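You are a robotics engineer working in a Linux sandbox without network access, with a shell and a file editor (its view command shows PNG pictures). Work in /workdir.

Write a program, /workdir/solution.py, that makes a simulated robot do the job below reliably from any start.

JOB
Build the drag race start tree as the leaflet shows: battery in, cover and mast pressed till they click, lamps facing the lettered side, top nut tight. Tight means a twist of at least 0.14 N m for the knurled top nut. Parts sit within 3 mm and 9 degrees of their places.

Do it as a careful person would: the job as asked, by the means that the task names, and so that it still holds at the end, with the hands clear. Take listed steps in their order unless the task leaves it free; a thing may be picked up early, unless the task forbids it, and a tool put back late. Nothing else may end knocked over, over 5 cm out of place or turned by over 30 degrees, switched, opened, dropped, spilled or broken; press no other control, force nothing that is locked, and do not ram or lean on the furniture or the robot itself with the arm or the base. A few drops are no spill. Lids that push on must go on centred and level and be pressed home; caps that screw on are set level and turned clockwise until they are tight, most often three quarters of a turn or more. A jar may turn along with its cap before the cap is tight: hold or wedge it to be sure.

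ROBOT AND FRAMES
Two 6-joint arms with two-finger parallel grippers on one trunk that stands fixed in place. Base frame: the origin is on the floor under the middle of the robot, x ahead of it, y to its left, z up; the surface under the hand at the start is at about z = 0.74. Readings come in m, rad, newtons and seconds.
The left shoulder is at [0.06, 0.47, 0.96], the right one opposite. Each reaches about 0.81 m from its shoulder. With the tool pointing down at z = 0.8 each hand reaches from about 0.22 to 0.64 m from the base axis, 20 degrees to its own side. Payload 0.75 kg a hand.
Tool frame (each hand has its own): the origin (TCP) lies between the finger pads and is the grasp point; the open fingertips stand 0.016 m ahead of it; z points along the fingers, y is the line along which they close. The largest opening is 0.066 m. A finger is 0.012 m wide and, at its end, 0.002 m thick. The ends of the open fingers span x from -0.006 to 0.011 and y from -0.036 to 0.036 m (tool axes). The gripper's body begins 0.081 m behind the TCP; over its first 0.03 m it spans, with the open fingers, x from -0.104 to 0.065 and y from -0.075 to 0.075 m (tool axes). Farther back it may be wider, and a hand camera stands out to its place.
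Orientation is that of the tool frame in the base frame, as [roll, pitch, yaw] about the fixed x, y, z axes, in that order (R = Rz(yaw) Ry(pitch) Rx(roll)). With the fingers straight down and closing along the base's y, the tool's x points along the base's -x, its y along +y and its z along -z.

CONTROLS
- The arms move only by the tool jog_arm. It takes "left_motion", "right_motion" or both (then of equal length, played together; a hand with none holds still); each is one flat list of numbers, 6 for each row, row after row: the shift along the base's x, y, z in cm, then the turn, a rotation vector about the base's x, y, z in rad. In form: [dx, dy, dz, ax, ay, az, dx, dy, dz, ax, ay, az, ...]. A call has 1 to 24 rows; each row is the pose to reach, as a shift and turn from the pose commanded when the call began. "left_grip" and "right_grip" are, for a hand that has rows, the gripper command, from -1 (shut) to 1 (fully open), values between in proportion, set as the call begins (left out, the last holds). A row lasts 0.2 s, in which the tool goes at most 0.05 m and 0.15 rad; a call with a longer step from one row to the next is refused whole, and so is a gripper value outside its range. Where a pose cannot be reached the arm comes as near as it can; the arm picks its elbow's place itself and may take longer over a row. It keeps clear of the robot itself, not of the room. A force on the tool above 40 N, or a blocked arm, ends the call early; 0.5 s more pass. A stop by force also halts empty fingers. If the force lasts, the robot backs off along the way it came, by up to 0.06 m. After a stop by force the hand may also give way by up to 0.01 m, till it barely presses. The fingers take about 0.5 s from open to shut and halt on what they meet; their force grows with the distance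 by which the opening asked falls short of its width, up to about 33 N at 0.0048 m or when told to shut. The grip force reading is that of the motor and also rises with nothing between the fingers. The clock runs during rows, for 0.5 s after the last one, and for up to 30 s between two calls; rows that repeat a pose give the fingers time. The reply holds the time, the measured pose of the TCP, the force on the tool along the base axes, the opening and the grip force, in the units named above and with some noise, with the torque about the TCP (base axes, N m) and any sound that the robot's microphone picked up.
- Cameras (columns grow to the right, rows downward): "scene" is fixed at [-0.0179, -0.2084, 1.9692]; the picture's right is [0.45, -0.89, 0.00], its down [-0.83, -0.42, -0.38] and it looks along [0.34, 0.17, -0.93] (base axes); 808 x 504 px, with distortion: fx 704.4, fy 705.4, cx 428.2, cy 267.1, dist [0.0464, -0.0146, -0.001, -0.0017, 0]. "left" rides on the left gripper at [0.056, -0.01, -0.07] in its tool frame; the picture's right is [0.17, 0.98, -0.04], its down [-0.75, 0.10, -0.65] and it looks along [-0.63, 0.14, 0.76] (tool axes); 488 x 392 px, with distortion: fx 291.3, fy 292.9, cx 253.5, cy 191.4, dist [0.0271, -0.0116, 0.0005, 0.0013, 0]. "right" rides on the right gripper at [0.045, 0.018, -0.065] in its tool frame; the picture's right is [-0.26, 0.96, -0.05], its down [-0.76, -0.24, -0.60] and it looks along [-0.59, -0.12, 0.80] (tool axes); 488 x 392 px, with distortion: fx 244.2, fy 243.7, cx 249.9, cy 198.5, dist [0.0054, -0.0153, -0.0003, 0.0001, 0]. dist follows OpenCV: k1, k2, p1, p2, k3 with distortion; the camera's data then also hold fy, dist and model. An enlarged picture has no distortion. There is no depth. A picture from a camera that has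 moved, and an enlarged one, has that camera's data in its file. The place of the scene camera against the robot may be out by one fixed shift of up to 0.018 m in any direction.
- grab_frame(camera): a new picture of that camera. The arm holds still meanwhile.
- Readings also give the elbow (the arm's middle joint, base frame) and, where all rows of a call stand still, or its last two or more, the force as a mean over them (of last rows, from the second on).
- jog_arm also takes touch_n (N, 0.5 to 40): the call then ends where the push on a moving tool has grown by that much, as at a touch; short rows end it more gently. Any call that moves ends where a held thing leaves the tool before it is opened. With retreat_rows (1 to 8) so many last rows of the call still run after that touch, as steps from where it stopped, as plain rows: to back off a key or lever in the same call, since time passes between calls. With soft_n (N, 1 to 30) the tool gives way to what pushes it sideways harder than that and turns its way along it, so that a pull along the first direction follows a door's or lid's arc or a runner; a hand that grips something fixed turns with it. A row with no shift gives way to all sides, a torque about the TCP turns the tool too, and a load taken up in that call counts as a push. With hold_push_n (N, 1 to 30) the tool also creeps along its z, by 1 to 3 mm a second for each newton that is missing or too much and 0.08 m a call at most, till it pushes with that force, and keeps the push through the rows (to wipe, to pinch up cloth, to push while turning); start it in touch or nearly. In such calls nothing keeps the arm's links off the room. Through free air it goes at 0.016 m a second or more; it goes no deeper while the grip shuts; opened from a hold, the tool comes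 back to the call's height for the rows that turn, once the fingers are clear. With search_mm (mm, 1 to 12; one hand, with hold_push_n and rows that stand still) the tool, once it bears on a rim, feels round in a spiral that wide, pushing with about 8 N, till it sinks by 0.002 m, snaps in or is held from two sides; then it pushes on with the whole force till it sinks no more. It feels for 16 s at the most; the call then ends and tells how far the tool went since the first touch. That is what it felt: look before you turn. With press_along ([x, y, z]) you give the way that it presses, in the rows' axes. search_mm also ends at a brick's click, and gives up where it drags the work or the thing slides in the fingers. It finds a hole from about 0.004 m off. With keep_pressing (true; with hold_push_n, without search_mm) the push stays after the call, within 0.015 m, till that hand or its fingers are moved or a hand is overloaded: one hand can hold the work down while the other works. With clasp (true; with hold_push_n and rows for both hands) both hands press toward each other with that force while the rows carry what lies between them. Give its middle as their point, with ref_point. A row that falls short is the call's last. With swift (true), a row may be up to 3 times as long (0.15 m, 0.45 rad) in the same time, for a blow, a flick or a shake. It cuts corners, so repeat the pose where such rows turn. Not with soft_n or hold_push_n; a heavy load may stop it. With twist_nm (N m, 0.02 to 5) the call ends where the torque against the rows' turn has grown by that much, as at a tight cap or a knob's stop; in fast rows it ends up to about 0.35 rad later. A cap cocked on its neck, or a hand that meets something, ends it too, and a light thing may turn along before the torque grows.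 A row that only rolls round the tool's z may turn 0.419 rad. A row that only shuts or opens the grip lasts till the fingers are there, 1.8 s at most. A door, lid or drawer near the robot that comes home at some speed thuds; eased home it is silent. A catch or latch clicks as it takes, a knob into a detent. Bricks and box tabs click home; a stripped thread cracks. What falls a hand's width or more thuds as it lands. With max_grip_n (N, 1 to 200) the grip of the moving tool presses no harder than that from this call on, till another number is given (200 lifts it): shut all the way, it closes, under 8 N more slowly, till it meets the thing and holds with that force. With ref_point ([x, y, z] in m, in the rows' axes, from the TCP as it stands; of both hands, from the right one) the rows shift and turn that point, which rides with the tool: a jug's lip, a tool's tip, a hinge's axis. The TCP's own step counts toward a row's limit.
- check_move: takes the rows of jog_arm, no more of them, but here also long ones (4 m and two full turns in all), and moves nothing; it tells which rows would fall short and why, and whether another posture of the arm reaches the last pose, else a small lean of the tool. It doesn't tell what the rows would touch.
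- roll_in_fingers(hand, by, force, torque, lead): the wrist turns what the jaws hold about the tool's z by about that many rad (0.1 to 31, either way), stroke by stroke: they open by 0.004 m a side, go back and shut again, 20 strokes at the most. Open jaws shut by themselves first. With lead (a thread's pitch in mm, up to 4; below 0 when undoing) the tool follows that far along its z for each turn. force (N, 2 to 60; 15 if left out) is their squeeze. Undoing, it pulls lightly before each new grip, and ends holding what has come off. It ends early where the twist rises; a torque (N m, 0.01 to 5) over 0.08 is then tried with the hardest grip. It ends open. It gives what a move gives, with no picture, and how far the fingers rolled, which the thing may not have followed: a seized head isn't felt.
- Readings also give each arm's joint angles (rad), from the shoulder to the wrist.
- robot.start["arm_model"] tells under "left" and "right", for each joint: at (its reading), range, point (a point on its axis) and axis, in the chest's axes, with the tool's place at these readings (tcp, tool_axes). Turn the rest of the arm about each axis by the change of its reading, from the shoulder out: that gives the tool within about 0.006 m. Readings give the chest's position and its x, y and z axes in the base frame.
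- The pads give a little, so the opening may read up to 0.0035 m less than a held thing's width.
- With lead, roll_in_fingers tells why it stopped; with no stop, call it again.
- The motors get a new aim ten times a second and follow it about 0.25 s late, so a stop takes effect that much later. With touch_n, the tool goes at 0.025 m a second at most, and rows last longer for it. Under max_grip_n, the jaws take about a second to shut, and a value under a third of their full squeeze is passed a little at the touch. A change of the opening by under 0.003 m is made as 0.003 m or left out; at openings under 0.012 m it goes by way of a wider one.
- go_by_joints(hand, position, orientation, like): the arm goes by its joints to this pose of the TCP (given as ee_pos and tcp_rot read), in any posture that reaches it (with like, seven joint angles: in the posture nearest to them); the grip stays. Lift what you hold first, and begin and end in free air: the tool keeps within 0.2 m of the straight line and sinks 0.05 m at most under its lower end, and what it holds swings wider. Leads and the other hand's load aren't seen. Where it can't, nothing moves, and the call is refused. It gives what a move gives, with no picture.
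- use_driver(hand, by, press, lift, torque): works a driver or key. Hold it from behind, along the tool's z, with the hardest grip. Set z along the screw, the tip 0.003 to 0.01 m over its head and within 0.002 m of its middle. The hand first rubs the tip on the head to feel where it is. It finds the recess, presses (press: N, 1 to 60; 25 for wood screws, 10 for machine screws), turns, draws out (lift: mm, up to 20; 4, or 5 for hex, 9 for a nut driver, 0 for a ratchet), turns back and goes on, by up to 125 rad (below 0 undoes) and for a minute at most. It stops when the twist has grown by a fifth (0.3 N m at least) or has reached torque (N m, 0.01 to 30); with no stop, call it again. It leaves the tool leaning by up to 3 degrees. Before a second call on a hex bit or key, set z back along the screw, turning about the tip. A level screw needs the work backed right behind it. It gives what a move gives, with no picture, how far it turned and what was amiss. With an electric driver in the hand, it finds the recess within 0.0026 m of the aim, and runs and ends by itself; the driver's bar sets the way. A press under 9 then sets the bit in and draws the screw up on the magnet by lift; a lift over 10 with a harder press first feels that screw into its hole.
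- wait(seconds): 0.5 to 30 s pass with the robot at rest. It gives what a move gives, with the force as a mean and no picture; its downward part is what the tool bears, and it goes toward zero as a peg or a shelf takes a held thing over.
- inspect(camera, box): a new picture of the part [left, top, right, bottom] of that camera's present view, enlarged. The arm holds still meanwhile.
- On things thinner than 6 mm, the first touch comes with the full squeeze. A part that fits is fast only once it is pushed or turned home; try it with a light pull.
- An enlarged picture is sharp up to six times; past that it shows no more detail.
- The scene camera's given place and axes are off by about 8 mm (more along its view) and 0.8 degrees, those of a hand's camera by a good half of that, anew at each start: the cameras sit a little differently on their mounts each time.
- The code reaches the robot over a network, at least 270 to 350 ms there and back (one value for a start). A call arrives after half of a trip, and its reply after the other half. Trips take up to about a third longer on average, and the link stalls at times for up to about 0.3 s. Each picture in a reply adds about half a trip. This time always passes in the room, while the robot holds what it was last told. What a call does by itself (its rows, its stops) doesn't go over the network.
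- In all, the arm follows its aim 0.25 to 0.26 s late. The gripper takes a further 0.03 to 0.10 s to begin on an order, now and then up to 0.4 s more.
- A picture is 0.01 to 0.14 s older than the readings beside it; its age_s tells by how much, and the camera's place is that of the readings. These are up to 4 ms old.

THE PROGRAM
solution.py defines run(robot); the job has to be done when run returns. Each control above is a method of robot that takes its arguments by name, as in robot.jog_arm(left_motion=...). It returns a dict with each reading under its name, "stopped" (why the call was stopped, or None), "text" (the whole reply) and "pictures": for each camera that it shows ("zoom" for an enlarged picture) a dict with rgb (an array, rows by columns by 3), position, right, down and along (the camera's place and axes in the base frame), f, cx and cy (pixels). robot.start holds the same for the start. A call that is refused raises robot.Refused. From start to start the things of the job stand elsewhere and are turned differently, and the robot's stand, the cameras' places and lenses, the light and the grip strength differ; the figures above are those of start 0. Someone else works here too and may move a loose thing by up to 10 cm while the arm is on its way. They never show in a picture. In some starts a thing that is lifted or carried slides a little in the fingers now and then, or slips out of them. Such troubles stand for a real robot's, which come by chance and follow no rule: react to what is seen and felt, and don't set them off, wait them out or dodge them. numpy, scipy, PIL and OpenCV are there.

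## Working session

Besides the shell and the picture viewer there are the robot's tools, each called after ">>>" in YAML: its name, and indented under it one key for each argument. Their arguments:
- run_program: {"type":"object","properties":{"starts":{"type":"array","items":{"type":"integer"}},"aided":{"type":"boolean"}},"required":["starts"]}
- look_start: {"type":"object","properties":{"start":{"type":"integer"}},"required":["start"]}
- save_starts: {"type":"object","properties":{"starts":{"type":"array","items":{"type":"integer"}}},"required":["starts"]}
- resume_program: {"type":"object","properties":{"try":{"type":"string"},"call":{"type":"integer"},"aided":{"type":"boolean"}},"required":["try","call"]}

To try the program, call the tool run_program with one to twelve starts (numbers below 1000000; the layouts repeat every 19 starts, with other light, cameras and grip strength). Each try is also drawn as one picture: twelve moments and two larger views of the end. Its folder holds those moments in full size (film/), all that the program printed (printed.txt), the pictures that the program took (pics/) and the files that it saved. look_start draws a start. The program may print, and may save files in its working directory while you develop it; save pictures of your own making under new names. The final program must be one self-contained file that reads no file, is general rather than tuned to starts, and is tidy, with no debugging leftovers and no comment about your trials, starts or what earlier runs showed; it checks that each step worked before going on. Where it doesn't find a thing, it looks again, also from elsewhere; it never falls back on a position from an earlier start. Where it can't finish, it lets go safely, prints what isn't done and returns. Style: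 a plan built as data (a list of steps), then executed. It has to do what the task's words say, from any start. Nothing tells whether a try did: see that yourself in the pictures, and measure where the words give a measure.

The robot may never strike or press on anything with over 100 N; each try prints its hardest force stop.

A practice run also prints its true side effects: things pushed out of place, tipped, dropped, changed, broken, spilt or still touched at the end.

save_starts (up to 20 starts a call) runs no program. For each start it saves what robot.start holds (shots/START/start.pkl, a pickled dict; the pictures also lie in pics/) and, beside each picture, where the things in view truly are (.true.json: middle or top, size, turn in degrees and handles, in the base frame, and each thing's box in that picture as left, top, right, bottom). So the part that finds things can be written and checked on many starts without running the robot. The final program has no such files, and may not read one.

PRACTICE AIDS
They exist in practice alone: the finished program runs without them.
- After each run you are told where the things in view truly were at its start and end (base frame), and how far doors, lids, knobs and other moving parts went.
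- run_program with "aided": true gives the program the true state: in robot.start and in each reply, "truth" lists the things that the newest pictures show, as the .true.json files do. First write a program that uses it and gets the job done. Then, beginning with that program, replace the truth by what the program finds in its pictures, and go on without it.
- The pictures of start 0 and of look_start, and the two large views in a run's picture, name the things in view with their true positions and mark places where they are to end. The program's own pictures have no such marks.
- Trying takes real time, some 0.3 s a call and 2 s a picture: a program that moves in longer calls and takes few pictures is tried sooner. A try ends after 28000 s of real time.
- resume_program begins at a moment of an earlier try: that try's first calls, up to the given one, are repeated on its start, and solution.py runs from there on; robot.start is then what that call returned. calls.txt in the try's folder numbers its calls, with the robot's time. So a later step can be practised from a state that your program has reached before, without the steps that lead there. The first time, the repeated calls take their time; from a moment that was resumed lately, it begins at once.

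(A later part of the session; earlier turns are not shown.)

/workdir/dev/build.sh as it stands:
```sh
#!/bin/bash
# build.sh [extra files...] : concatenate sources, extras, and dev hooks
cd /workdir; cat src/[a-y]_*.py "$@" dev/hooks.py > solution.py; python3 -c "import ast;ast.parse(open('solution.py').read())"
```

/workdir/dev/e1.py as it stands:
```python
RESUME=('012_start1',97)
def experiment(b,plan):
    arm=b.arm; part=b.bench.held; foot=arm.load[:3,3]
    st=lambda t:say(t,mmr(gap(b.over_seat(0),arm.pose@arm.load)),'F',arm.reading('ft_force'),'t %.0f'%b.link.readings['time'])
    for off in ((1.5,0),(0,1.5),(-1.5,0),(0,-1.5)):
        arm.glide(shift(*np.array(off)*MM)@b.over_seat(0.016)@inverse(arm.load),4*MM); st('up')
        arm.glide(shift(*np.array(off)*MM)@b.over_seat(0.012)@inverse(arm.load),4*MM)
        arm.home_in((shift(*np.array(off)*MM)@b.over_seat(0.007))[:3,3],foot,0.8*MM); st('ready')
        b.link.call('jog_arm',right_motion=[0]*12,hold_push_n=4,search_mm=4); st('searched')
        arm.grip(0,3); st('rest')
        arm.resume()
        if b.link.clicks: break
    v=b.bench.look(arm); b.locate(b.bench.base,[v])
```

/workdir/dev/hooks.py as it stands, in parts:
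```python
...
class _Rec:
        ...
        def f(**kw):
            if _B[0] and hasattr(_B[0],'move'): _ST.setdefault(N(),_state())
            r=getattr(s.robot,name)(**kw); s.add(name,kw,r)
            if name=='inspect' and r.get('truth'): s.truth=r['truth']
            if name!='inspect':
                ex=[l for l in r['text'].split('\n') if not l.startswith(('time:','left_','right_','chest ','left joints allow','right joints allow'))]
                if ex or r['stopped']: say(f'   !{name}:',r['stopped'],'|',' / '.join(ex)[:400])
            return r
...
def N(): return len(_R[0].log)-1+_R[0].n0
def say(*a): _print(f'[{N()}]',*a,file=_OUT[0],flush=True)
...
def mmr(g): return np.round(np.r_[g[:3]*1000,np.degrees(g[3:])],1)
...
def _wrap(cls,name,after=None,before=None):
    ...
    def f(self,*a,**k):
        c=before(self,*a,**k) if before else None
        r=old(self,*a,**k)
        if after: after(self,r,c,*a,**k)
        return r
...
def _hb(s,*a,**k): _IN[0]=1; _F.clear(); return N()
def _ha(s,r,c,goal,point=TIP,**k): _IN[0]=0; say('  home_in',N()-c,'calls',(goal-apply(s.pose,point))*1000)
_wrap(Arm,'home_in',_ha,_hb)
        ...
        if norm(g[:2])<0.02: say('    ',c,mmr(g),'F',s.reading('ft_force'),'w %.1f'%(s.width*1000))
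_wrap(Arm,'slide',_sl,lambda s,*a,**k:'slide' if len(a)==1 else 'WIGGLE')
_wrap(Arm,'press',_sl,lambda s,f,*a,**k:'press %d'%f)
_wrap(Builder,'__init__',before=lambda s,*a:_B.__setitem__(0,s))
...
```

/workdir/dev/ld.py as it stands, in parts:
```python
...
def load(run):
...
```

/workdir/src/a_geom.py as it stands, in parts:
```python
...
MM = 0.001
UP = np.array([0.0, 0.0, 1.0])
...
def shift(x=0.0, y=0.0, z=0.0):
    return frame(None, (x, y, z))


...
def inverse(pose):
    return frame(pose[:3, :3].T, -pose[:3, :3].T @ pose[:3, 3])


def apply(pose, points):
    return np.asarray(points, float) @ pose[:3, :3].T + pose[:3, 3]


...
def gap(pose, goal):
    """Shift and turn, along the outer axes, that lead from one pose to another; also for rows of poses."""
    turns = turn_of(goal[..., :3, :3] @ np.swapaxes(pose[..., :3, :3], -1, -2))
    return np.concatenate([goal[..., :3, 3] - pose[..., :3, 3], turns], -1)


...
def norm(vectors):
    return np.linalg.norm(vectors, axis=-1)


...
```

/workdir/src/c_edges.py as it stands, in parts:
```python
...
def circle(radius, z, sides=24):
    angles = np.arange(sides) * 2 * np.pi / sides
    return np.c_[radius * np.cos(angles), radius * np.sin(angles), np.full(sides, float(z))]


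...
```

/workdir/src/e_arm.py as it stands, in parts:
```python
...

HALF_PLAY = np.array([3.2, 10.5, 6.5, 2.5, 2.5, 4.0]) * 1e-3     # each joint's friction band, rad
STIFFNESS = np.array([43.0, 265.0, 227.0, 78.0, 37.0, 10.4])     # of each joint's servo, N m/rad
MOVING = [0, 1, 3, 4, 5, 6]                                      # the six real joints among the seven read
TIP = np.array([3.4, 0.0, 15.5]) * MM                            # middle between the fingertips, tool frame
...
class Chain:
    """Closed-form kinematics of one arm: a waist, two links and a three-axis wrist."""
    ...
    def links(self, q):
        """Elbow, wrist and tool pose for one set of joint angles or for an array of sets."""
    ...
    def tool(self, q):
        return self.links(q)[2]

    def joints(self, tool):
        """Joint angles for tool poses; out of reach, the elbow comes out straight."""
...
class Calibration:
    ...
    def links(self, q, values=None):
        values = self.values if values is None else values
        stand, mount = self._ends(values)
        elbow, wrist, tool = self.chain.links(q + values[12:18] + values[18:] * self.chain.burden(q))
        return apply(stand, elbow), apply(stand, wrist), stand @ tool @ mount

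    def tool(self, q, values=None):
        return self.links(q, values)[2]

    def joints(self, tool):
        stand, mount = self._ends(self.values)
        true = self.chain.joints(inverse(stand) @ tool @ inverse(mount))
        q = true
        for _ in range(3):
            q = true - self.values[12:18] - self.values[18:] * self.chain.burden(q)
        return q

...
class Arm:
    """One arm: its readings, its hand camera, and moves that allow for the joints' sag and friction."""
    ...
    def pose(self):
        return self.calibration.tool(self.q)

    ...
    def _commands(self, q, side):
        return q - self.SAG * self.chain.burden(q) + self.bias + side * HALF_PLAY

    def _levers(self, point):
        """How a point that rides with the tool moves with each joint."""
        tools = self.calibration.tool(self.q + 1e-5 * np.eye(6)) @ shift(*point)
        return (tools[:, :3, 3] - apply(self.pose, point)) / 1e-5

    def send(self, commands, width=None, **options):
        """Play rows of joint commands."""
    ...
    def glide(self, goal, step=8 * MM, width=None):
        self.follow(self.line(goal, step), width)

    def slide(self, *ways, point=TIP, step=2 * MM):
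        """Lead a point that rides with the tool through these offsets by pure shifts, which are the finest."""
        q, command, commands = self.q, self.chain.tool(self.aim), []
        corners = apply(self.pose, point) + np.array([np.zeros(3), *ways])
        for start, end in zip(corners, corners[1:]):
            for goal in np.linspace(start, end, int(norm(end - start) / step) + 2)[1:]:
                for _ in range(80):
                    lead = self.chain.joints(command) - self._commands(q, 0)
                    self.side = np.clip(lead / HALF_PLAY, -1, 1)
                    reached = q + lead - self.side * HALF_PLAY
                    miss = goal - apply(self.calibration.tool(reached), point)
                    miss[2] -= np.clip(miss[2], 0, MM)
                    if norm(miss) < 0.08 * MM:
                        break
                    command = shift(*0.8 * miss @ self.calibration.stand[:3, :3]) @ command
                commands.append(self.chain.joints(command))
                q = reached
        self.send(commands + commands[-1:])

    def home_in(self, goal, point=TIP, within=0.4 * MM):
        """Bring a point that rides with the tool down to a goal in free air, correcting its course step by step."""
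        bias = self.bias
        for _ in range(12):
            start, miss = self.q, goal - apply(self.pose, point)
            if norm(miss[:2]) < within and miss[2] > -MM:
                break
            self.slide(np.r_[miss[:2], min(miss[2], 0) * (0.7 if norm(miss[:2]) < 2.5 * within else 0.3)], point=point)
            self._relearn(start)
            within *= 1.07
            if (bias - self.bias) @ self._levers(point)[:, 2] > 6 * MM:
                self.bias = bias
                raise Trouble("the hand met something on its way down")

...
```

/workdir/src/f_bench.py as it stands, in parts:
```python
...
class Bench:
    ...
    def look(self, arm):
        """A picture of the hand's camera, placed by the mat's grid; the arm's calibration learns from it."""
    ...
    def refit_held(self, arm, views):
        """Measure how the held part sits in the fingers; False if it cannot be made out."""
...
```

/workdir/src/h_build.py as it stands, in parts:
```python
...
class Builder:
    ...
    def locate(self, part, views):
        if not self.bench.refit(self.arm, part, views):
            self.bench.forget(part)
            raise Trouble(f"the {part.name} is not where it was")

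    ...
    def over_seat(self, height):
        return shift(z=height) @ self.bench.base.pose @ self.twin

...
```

```bash
cd /workdir && sed -i 's/def _ha(s,r,c,goal,point=TIP,\*\*k)/def _ha(s,r,c,goal,point=TIP,*a,**k)/' dev/hooks.py && sed -i 's/^HALF_PLAY = np.array(\[3.2, 10.5, 6.5, 2.5, 2.5, 4.0\])/HALF_PLAY = np.array([5.0, 11.5, 7.5, 2.5, 2.5, 4.5])/' src/e_arm.py && dev/build.sh dev/e1.py; cat > dev/tr <<'E'
#!/bin/bash
# tr [run dir] : compact trace
d=${1:-$(ls -dt /workdir/runs/* | head -1)}; [ -d "$d" ] || d=/workdir/runs/$d; sed 's/  */ /g; s/\[ /[/g; s/ \]/]/g' $d/trace.txt
E
chmod +x dev/tr
```

```text
(no output)
```

>>> resume_program:
  try: "012_start1"
  call: 97

```text
start 1: the program ran to its end; ended at 328 s after 31 calls; force stops 0; side effects: tree cover is still touched; picture: runs/014_start1/film.png
truly, at the start (base frame, m): start tree base middle [0.464, -0.212, 0.768], turned 68.0 degrees; block battery middle [0.264, -0.178, 0.758], turned 173.0 degrees; red lamp pod middle [0.488, -0.027, 0.759], turned -131.0 degrees; green lamp pod middle [0.364, -0.122, 0.759], turned 171.0 degrees; amber lamp pod middle [0.426, 0.048, 0.759], turned -131.0 degrees; amber lamp pod middle [0.307, 0.054, 0.759], turned -141.0 degrees; amber lamp pod middle [0.3, -0.055, 0.759], turned -66.0 degrees; white lamp pod middle [0.353, -0.307, 0.759], turned -1.0 degrees; battery cover middle [0.348, -0.202, 0.76], turned -29.0 degrees; square mast middle [0.429, -0.354, 0.833], turned -100.0 degrees; knurled top nut middle [0.364, -0.024, 0.759], turned 11.0 degrees; boxed car middle [0.328, -0.501, 0.762], turned -68.0 degrees; start tree leaflet middle [0.636, -0.24, 0.88], turned -99.0 degrees; flat teal box left side middle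 [0.346, -0.666, 0.749], turned to 0.0 degrees (shut 90.0, open 0.0); flat teal box left back ear middle [0.435, -0.682, 0.749], turned to 0.0 degrees (shut 90.0, open 0.0); flat teal box left lid wing middle [0.521, -0.706, 0.749], turned to 0.0 degrees (shut 90.0, open 0.0)
truly, at the end (base frame, m): start tree base middle [0.464, -0.211, 0.768], turned 68.0 degrees; red lamp pod middle [0.488, -0.027, 0.759], turned -131.0 degrees; green lamp pod middle [0.364, -0.122, 0.759], turned 171.0 degrees; amber lamp pod middle [0.426, 0.048, 0.759], turned -131.0 degrees; amber lamp pod middle [0.307, 0.054, 0.759], turned -141.0 degrees; amber lamp pod middle [0.3, -0.055, 0.759], turned -66.0 degrees; white lamp pod middle [0.353, -0.307, 0.759], turned -1.0 degrees; battery cover middle [0.479, -0.174, 0.783], turned 69.0 degrees; square mast middle [0.429, -0.354, 0.833], turned -100.0 degrees; knurled top nut middle [0.364, -0.024, 0.759], turned 11.0 degrees; start tree leaflet middle [0.636, -0.24, 0.88], turned -99.0 degrees; boxed car middle [0.328, -0.501, 0.762], turned -68.0 degrees; model workshop leaflet middle [0.824, -0.396, 0.88], turned 80.0 degrees
truly, parts that move: flat teal box left side turns from 90 (shut) to 0 (open) degrees: 0 at the start, 0 to 0 on the way, 0 at the end; flat teal box left back ear turns from 90 (shut) to 0 (open) degrees: 0 at the start, 0 to 0 on the way, 0 at the end; flat teal box left lid wing turns from 90 (shut) to 0 (open) degrees: 0 at the start, 0 to 0 on the way, 0 at the end
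[128] END real 150 s cpu 1 s pics 1
```

```bash
cd /workdir && dev/tr
```

```text
[98] up [0.5 -2.5 12.5 -0.6 0.5 -0.3] F [9.7 7. -4.3] t 218
[103] home_in 4 calls [-0.25 0.3 0.62]
[103] ready [1.7 -0.3 6.4 0.5 -0.7 0.8] F [10.7 5.6 -3.3] t 225
[104] !jog_arm: None | the right tool went since the first touch: [-0.0044, 0.0031, -0.0008]
[104] searched [-0.7 4.3 4.6 0.8 -1.4 -2.2] F [5.7 3. 8.7] t 243
[105] rest [-0.7 4.3 4.6 0.8 -1.4 -2.2] F [5.2 2.2 8.6] t 245
[106] up [-2.8 0.7 10. -0.1 0.3 0.1] F [-1.8 -0.4 -4.4] t 247
[110] home_in 3 calls [-0.37 -0.19 1.98]
[110] ready [0.4 1.7 5. 0. 0.2 -0.2] F [5.3 4.3 -0.5] t 252
[111] !jog_arm: None | the right tool went since the first touch: [-0.0049, -0.0006, -0.0017]
[111] searched [-3.7 1.2 2.5 -0.2 -0.2 -1.] F [-6.4 -7.5 8.9] t 270
[112] rest [-3.7 1.2 2.5 -0.2 -0.2 -1.] F [-6.3 -7.1 7.5] t 272
[113] up [-3.7 0.4 5.7 -0.2 0.6 0.2] F [7.1 3.3 -6.1] t 274
[118] home_in 4 calls [0.37 0.36 0.7]
[118] ready [-1.9 -0.4 6.3 0.2 -0.5 0.1] F [7.6 3.8 -0.7] t 281
[119] !jog_arm: None | the right tool went since the first touch: [-0.0033, -0.0004, -0.0031]
[119] searched [-2.9 0.5 1.9 0.7 -1.1 -1.7] F [-9.6 -10.3 10.6] t 299
[120] rest [-2.9 0.5 1.9 0.7 -1.1 -1.7] F [-9.9 -10.2 10.1] t 300
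[121] up [-3.6 1.4 9.7 -0.1 -0.1 0.3] F [-3.2 -3.9 -2.6] t 302
[125] home_in 3 calls [-0.18 -0.51 0.76]
[125] ready [0.2 -1. 6.2 1.2 -0.3 0.8] F [1.4 2.8 2.8] t 308
[126] !jog_arm: None | the right tool went since the first touch: [-0.0005, 0.0014, -0.0009]
[126] searched [-0.4 -0.3 3. 0.9 -0.2 0.] F [-8.4 -8.4 6.8] t 326
[127] rest [0.1 0.2 3.5 1. -0.3 0.] F [-8.1 -8.1 6.1] t 328
[128] learn [-0.1 -0.3 -0.6 0.1 0. 0.1] unc 0.6
[128] refit base True 0.86/133 [0.2 0.4 -0. 0. 0. 0.1]
[128] PRINT END real 150 s cpu 1 s pics 1
```

```bash
cd /workdir
python3 - <<'E'
p='src/e_arm.py'; s=open(p).read()
i=s.index('    def slide(self')
s=s[:i]+'''    def _shifted(self, way):
        """The command moved without any turn, which is the finest move that the arm has."""
        return self.chain.joints(shift(*way @ self.calibration.stand[:3, :3]) @ self.chain.tool(self.aim))

    def home_in(self, goal, point=TIP, within=0.4 * MM):
        """Set the tool in free air. Every joint comes in from the same side each time, so its lag repeats."""
        self.side = np.sign(RUN_UP)
        command = self._commands(self.calibration.joints(goal), self.side)
        for attempt in range(6):
            back = command + RUN_UP * -1 - 2.6 * self.side * HALF_PLAY
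            self.send([(self.aim + back) / 2, back, back, *(command - RUN_UP * share for share in (1, 0.65, 0.3, 0, 0))])
            self.bias = self.bias + command - self._commands(self.q, self.side)
            miss = gap(self.pose @ shift(*point), goal @ shift(*point))
            if np.abs(miss[3:] / (2, 2, 1)).max() > 0.005 + 0.002 * attempt:
                command = self._commands(self.calibration.joints(goal), self.side)
            elif norm(miss[:2]) > within * (1 + 0.2 * attempt) or abs(miss[2]) > 2 * MM:
                command = self._shifted(0.85 * miss[:3])
            else:
                break

    def lower(self, depth, step=2 * MM):
        """Go straight down from where home_in has set the tool."""
        rows = [self._shifted(-UP * down) for down in np.linspace(0, depth, 2 + int(abs(depth) / step))[1:]]
        self.send(rows + rows[-1:])

    def press(self, *forces, point=TIP):
        """Push with each of these forces in turn on what the tool bears against."""
        q, levers, rows = self.q, self._levers(point), [self.aim]
        for force in forces:
            give = levers @ force / STIFFNESS
            self.side = np.clip(give / HALF_PLAY * 4, -1, 1)
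            goal = self._commands(q, self.side) + give
            rows += list(np.linspace(rows[-1], goal, 2 + int(norm(goal - rows[-1]) / 0.015))[1:])
        self.send(rows[1:] + rows[-1:] * 2)
'''
s=s.replace('command + RUN_UP * -1 -','command - RUN_UP -')
s=s.replace('STIFFNESS = np','RUN_UP = np.array([8, 7, 9, 4, -16, 12]) * 1e-3                  # and its last stretch of way to a fine position\nSTIFFNESS = np',1)
s=s.replace('''*(command - RUN_UP * share for share in (1, 0.65, 0.3, 0, 0))])''','''command - RUN_UP,
                       *(self._level(command - RUN_UP * share, command) for share in (0.65, 0.3, 0, 0))])''')
s=s.replace('''    def home_in(self''','''    def _level(self, command, like):
        """The command with its wrist set so that the tool points as in another."""
        way = self.chain.links(command)[1] - self.chain.links(like)[1]
        return self.chain.joints(shift(*way) @ self.chain.tool(like))

    def home_in(self''')
s=s.replace('np.array([8, 7, 9, 4, -16, 12])','np.array([8, 7, 9, 8, -16, 14])')
open(p,'w').write(s)
E
python3 - <<'E'
p='/workdir/dev/hooks.py'; s=open(p).read()
s=s.replace("say('  home_in',N()-c,'calls',(goal-apply(s.pose,point))*1000)","say('  home_in',N()-c,'calls',mmr(gap(goal@shift(*point),s.pose@shift(*point))))")
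s=s.replace("""_wrap(Arm,'slide',_sl,lambda s,*a,**k:'slide' if len(a)==1 else 'WIGGLE')
_wrap(Arm,'press',_sl,lambda s,f,*a,**k:'press %d'%f)""","""_wrap(Arm,'lower',_sl,lambda s,*a,**k:'lower')
_wrap(Arm,'press',_sl,lambda s,f,*a,**k:'WIGGLE' if a else 'press %d'%-f[2])""")
open(p,'w').write(s)
E
cat > dev/e1.py <<'E'
RESUME=('012_start1',97)
def experiment(b,plan):
    arm=b.arm; bench=b.bench; part=bench.held
    for k in range(8):
        arm.glide(b.over_seat(0.03)@inverse(arm.load),4*MM)
        arm.glide(shift(*circle(0.02,0,8)[k])@b.over_seat(0.03)@inverse(arm.load),4*MM)
        v=[bench.look(arm)]; bench.refit_held(arm,v); b.locate(bench.base,v)
        T=b.over_seat(0.021)@inverse(arm.load)
        arm.glide(shift(z=0.005)@T); arm.home_in(T,arm.load[:3,3])
        arm.lower(b.height-0.0065)
        v=[bench.look(arm)]; b.locate(bench.base,v); say('TRUE',mmr(gap(b.over_seat(0),arm.pose@arm.load)))
        arm.lower(b.height-0.0015)
        if b.link.clicks: break
E
dev/build.sh dev/e1.py
```

```text
(no output)
```

>>> resume_program:
  try: "012_start1"
  call: 97

```text
start 1: the program ran to its end; ended at 374 s after 78 calls; force stops 0; side effects: tree cover is still touched; picture: runs/015_start1/film.png
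truly, at the start (base frame, m): start tree base middle [0.464, -0.212, 0.768], turned 68.0 degrees; block battery middle [0.264, -0.178, 0.758], turned 173.0 degrees; red lamp pod middle [0.488, -0.027, 0.759], turned -131.0 degrees; green lamp pod middle [0.364, -0.122, 0.759], turned 171.0 degrees; amber lamp pod middle [0.426, 0.048, 0.759], turned -131.0 degrees; amber lamp pod middle [0.307, 0.054, 0.759], turned -141.0 degrees; amber lamp pod middle [0.3, -0.055, 0.759], turned -66.0 degrees; white lamp pod middle [0.353, -0.307, 0.759], turned -1.0 degrees; battery cover middle [0.348, -0.202, 0.76], turned -29.0 degrees; square mast middle [0.429, -0.354, 0.833], turned -100.0 degrees; knurled top nut middle [0.364, -0.024, 0.759], turned 11.0 degrees; boxed car middle [0.328, -0.501, 0.762], turned -68.0 degrees; start tree leaflet middle [0.636, -0.24, 0.88], turned -99.0 degrees; flat teal box left side middle [0.346, -0.666, 0.749], turned to 0.0 degrees (shut 90.0, open 0.0); flat teal box left back ear middle [0.435, -0.682, 0.749], turned to 0.0 degrees (shut 90.0, open 0.0); flat teal box left lid wing middle [0.521, -0.706, 0.749], turned to 0.0 degrees (shut 90.0, open 0.0)
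truly, at the end (base frame, m): start tree base middle [0.464, -0.212, 0.768], turned 68.0 degrees; red lamp pod middle [0.488, -0.027, 0.759], turned -131.0 degrees; green lamp pod middle [0.364, -0.122, 0.759], turned 171.0 degrees; amber lamp pod middle [0.426, 0.048, 0.759], turned -131.0 degrees; amber lamp pod middle [0.307, 0.054, 0.759], turned -141.0 degrees; amber lamp pod middle [0.3, -0.055, 0.759], turned -66.0 degrees; white lamp pod middle [0.353, -0.307, 0.759], turned -1.0 degrees; battery cover middle [0.478, -0.175, 0.78], turned 69.0 degrees; square mast middle [0.429, -0.354, 0.833], turned -100.0 degrees; knurled top nut middle [0.364, -0.024, 0.759], turned 11.0 degrees; start tree leaflet middle [0.636, -0.24, 0.88], turned -99.0 degrees; boxed car middle [0.328, -0.501, 0.762], turned -68.0 degrees; model workshop leaflet middle [0.824, -0.396, 0.88], turned 80.0 degrees
truly, parts that move: flat teal box left side turns from 90 (shut) to 0 (open) degrees: 0 at the start, 0 to 0 on the way, 0 at the end; flat teal box left back ear turns from 90 (shut) to 0 (open) degrees: 0 at the start, 0 to 0 on the way, 0 at the end; flat teal box left lid wing turns from 90 (shut) to 0 (open) degrees: 0 at the start, 0 to 0 on the way, 0 at the end
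[175] END real 152 s cpu 8 s pics 16
```

```bash
cd /workdir && dev/tr | grep -v "learn\|refit\|held"
```

```text
[103] home_in 2 calls [-0.1 -0.3 0.6 -0. -0.2 -0.1]
[104] lower [0.4 0.2 6.4 0.1 -0.3 -0.1] F [2.1 0.2 3.2] w 38.2
[105] TRUE [0.4 -0.1 6.6 -0.2 -0.2 -0.3]
[106] lower [-0.8 -1.1 0.1 -0.3 0. -0.4] F [-0.3 -1.2 3.3] w 38.2
[114] home_in 4 calls [0.2 -0.6 -0.6 0. -0. 0.1]
[115] lower [0. 0.7 8.4 0.2 -0.2 0.1] F [1.5 0.2 3.4] w 38.2
[116] TRUE [-0.7 0.4 7.9 0.2 -0.1 0.1]
[117] lower [-0.8 0.6 4.4 0.2 -0. -0.] F [0.9 -1.3 8.9] w 38.2
[123] home_in 2 calls [-0.3 -0.3 -1. 0. 0.1 0.1]
[124] lower [-1.3 0.2 6.7 0. 0. 0.3] F [2.1 0. 3.1] w 38.2
[125] TRUE [-1.5 -0.3 6.3 0.1 0.1 0.1]
[126] lower [-2. -0.8 4.2 0.1 0.2 -0.] F [-3.3 -3.1 8.] w 38.2
[132] home_in 2 calls [0.4 0. 0.6 -0.1 -0.1 0.1]
[133] lower [-0.6 -0.9 7.1 -0.3 0. 0.1] F [0.6 -1.7 3.7] w 38.2
[134] TRUE [-0.2 -1. 7.3 -0.2 0. -0.1]
[135] lower [0.1 -0.7 4.3 -0.2 -0. -0.1] F [-2.1 -2.2 7.9] w 38.2
[141] home_in 2 calls [0.2 0.2 -1.2 -0.2 0.2 -0.1]
[142] lower [-0.2 -0.2 7.4 -0.2 0.2 -0.1] F [0.3 -2. 2.9] w 38.2
[143] TRUE [-0.6 -0.2 7.2 -0. 0.2 -0.2]
[144] lower [-0.3 0. 4.2 0.1 0.2 -0.2] F [3.2 1.6 6.9] w 38.2
[149] home_in 1 calls [-0.3 0.1 -1.1 -0.2 0.3 -0.3]
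[150] lower [-0.8 -0.4 7. -0.2 0.3 -0.3] F [0.6 -0.1 2.4] w 38.2
[151] TRUE [-0.7 -1.2 6.8 -0.1 0.3 -0.4]
[152] lower [0. -0.4 5.3 0. 0.1 -0.4] F [-1.4 -1.8 8.7] w 38.2
[162] home_in 6 calls [-0.1 -0.2 -0.7 0. 0.2 0.]
[163] lower [-0.6 -0.7 6.3 0. 0.2 0.] F [1.5 -0.2 3.2] w 38.2
[164] TRUE [-0.4 -0.3 7. 0.2 0.1 -0.1]
[165] lower [-0.3 -0.2 4.9 0.3 -0.1 -0.1] F [-2.2 -2.2 7.8] w 38.2
[172] home_in 3 calls [0.2 -0. -0.5 0.2 0.1 -0.1]
[173] lower [0.4 0.2 7. 0.3 -0. -0.1] F [0. -0.8 2.9] w 38.2
[174] TRUE [0.1 -0.5 6.6 0.3 0.1 -0.2]
[175] lower [-0.5 -1.1 1.4 0.3 0.2 -0.2] F [-0.9 -3.5 3.] w 38.2
[175] PRINT END real 152 s cpu 8 s pics 16
```

```bash
cd /workdir && wc -l src/*.py dev/*.py && ls
```

```text
    86 src/a_geom.py
   188 src/b_view.py
   263 src/c_edges.py
   153 src/d_shapes.py
   309 src/e_arm.py
   342 src/f_bench.py
   301 src/g_plan.py
   223 src/h_build.py
    48 src/i_run.py
    12 dev/common.py
    13 dev/e1.py
   113 dev/hooks.py
    19 dev/lay.py
    14 dev/ld.py
    16 dev/mont.py
    22 dev/overview.py
    14 dev/overview2.py
    48 dev/pshapes.py
    17 dev/t1.py
    19 dev/t10.py
    30 dev/t11.py
    25 dev/t12.py
    15 dev/t13.py
     9 dev/t14.py
    24 dev/t15.py
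    28 dev/t16.py
    19 dev/t17.py
    10 dev/t18.py
    41 dev/t19.py
    27 dev/t2.py
    14 dev/t20.py
    19 dev/t3.py
     9 dev/t4.py
    12 dev/t5.py
    21 dev/t6.py
    19 dev/t7.py
    66 dev/t8.py
    66 dev/t9.py
    47 dev/t_chain.py
    22 dev/t_kin.py
   101 dev/t_view.py
    28 dev/x1.py
    26 dev/x2.py
    50 dev/x3.py
    37 dev/x4.py
    70 dev/x5.py
    10 dev/x6.py
    18 dev/x7.py
    49 dev/xlib.py
  3132 total
dev
pics
runs
shots
solution.py
src
start0
tmp
```

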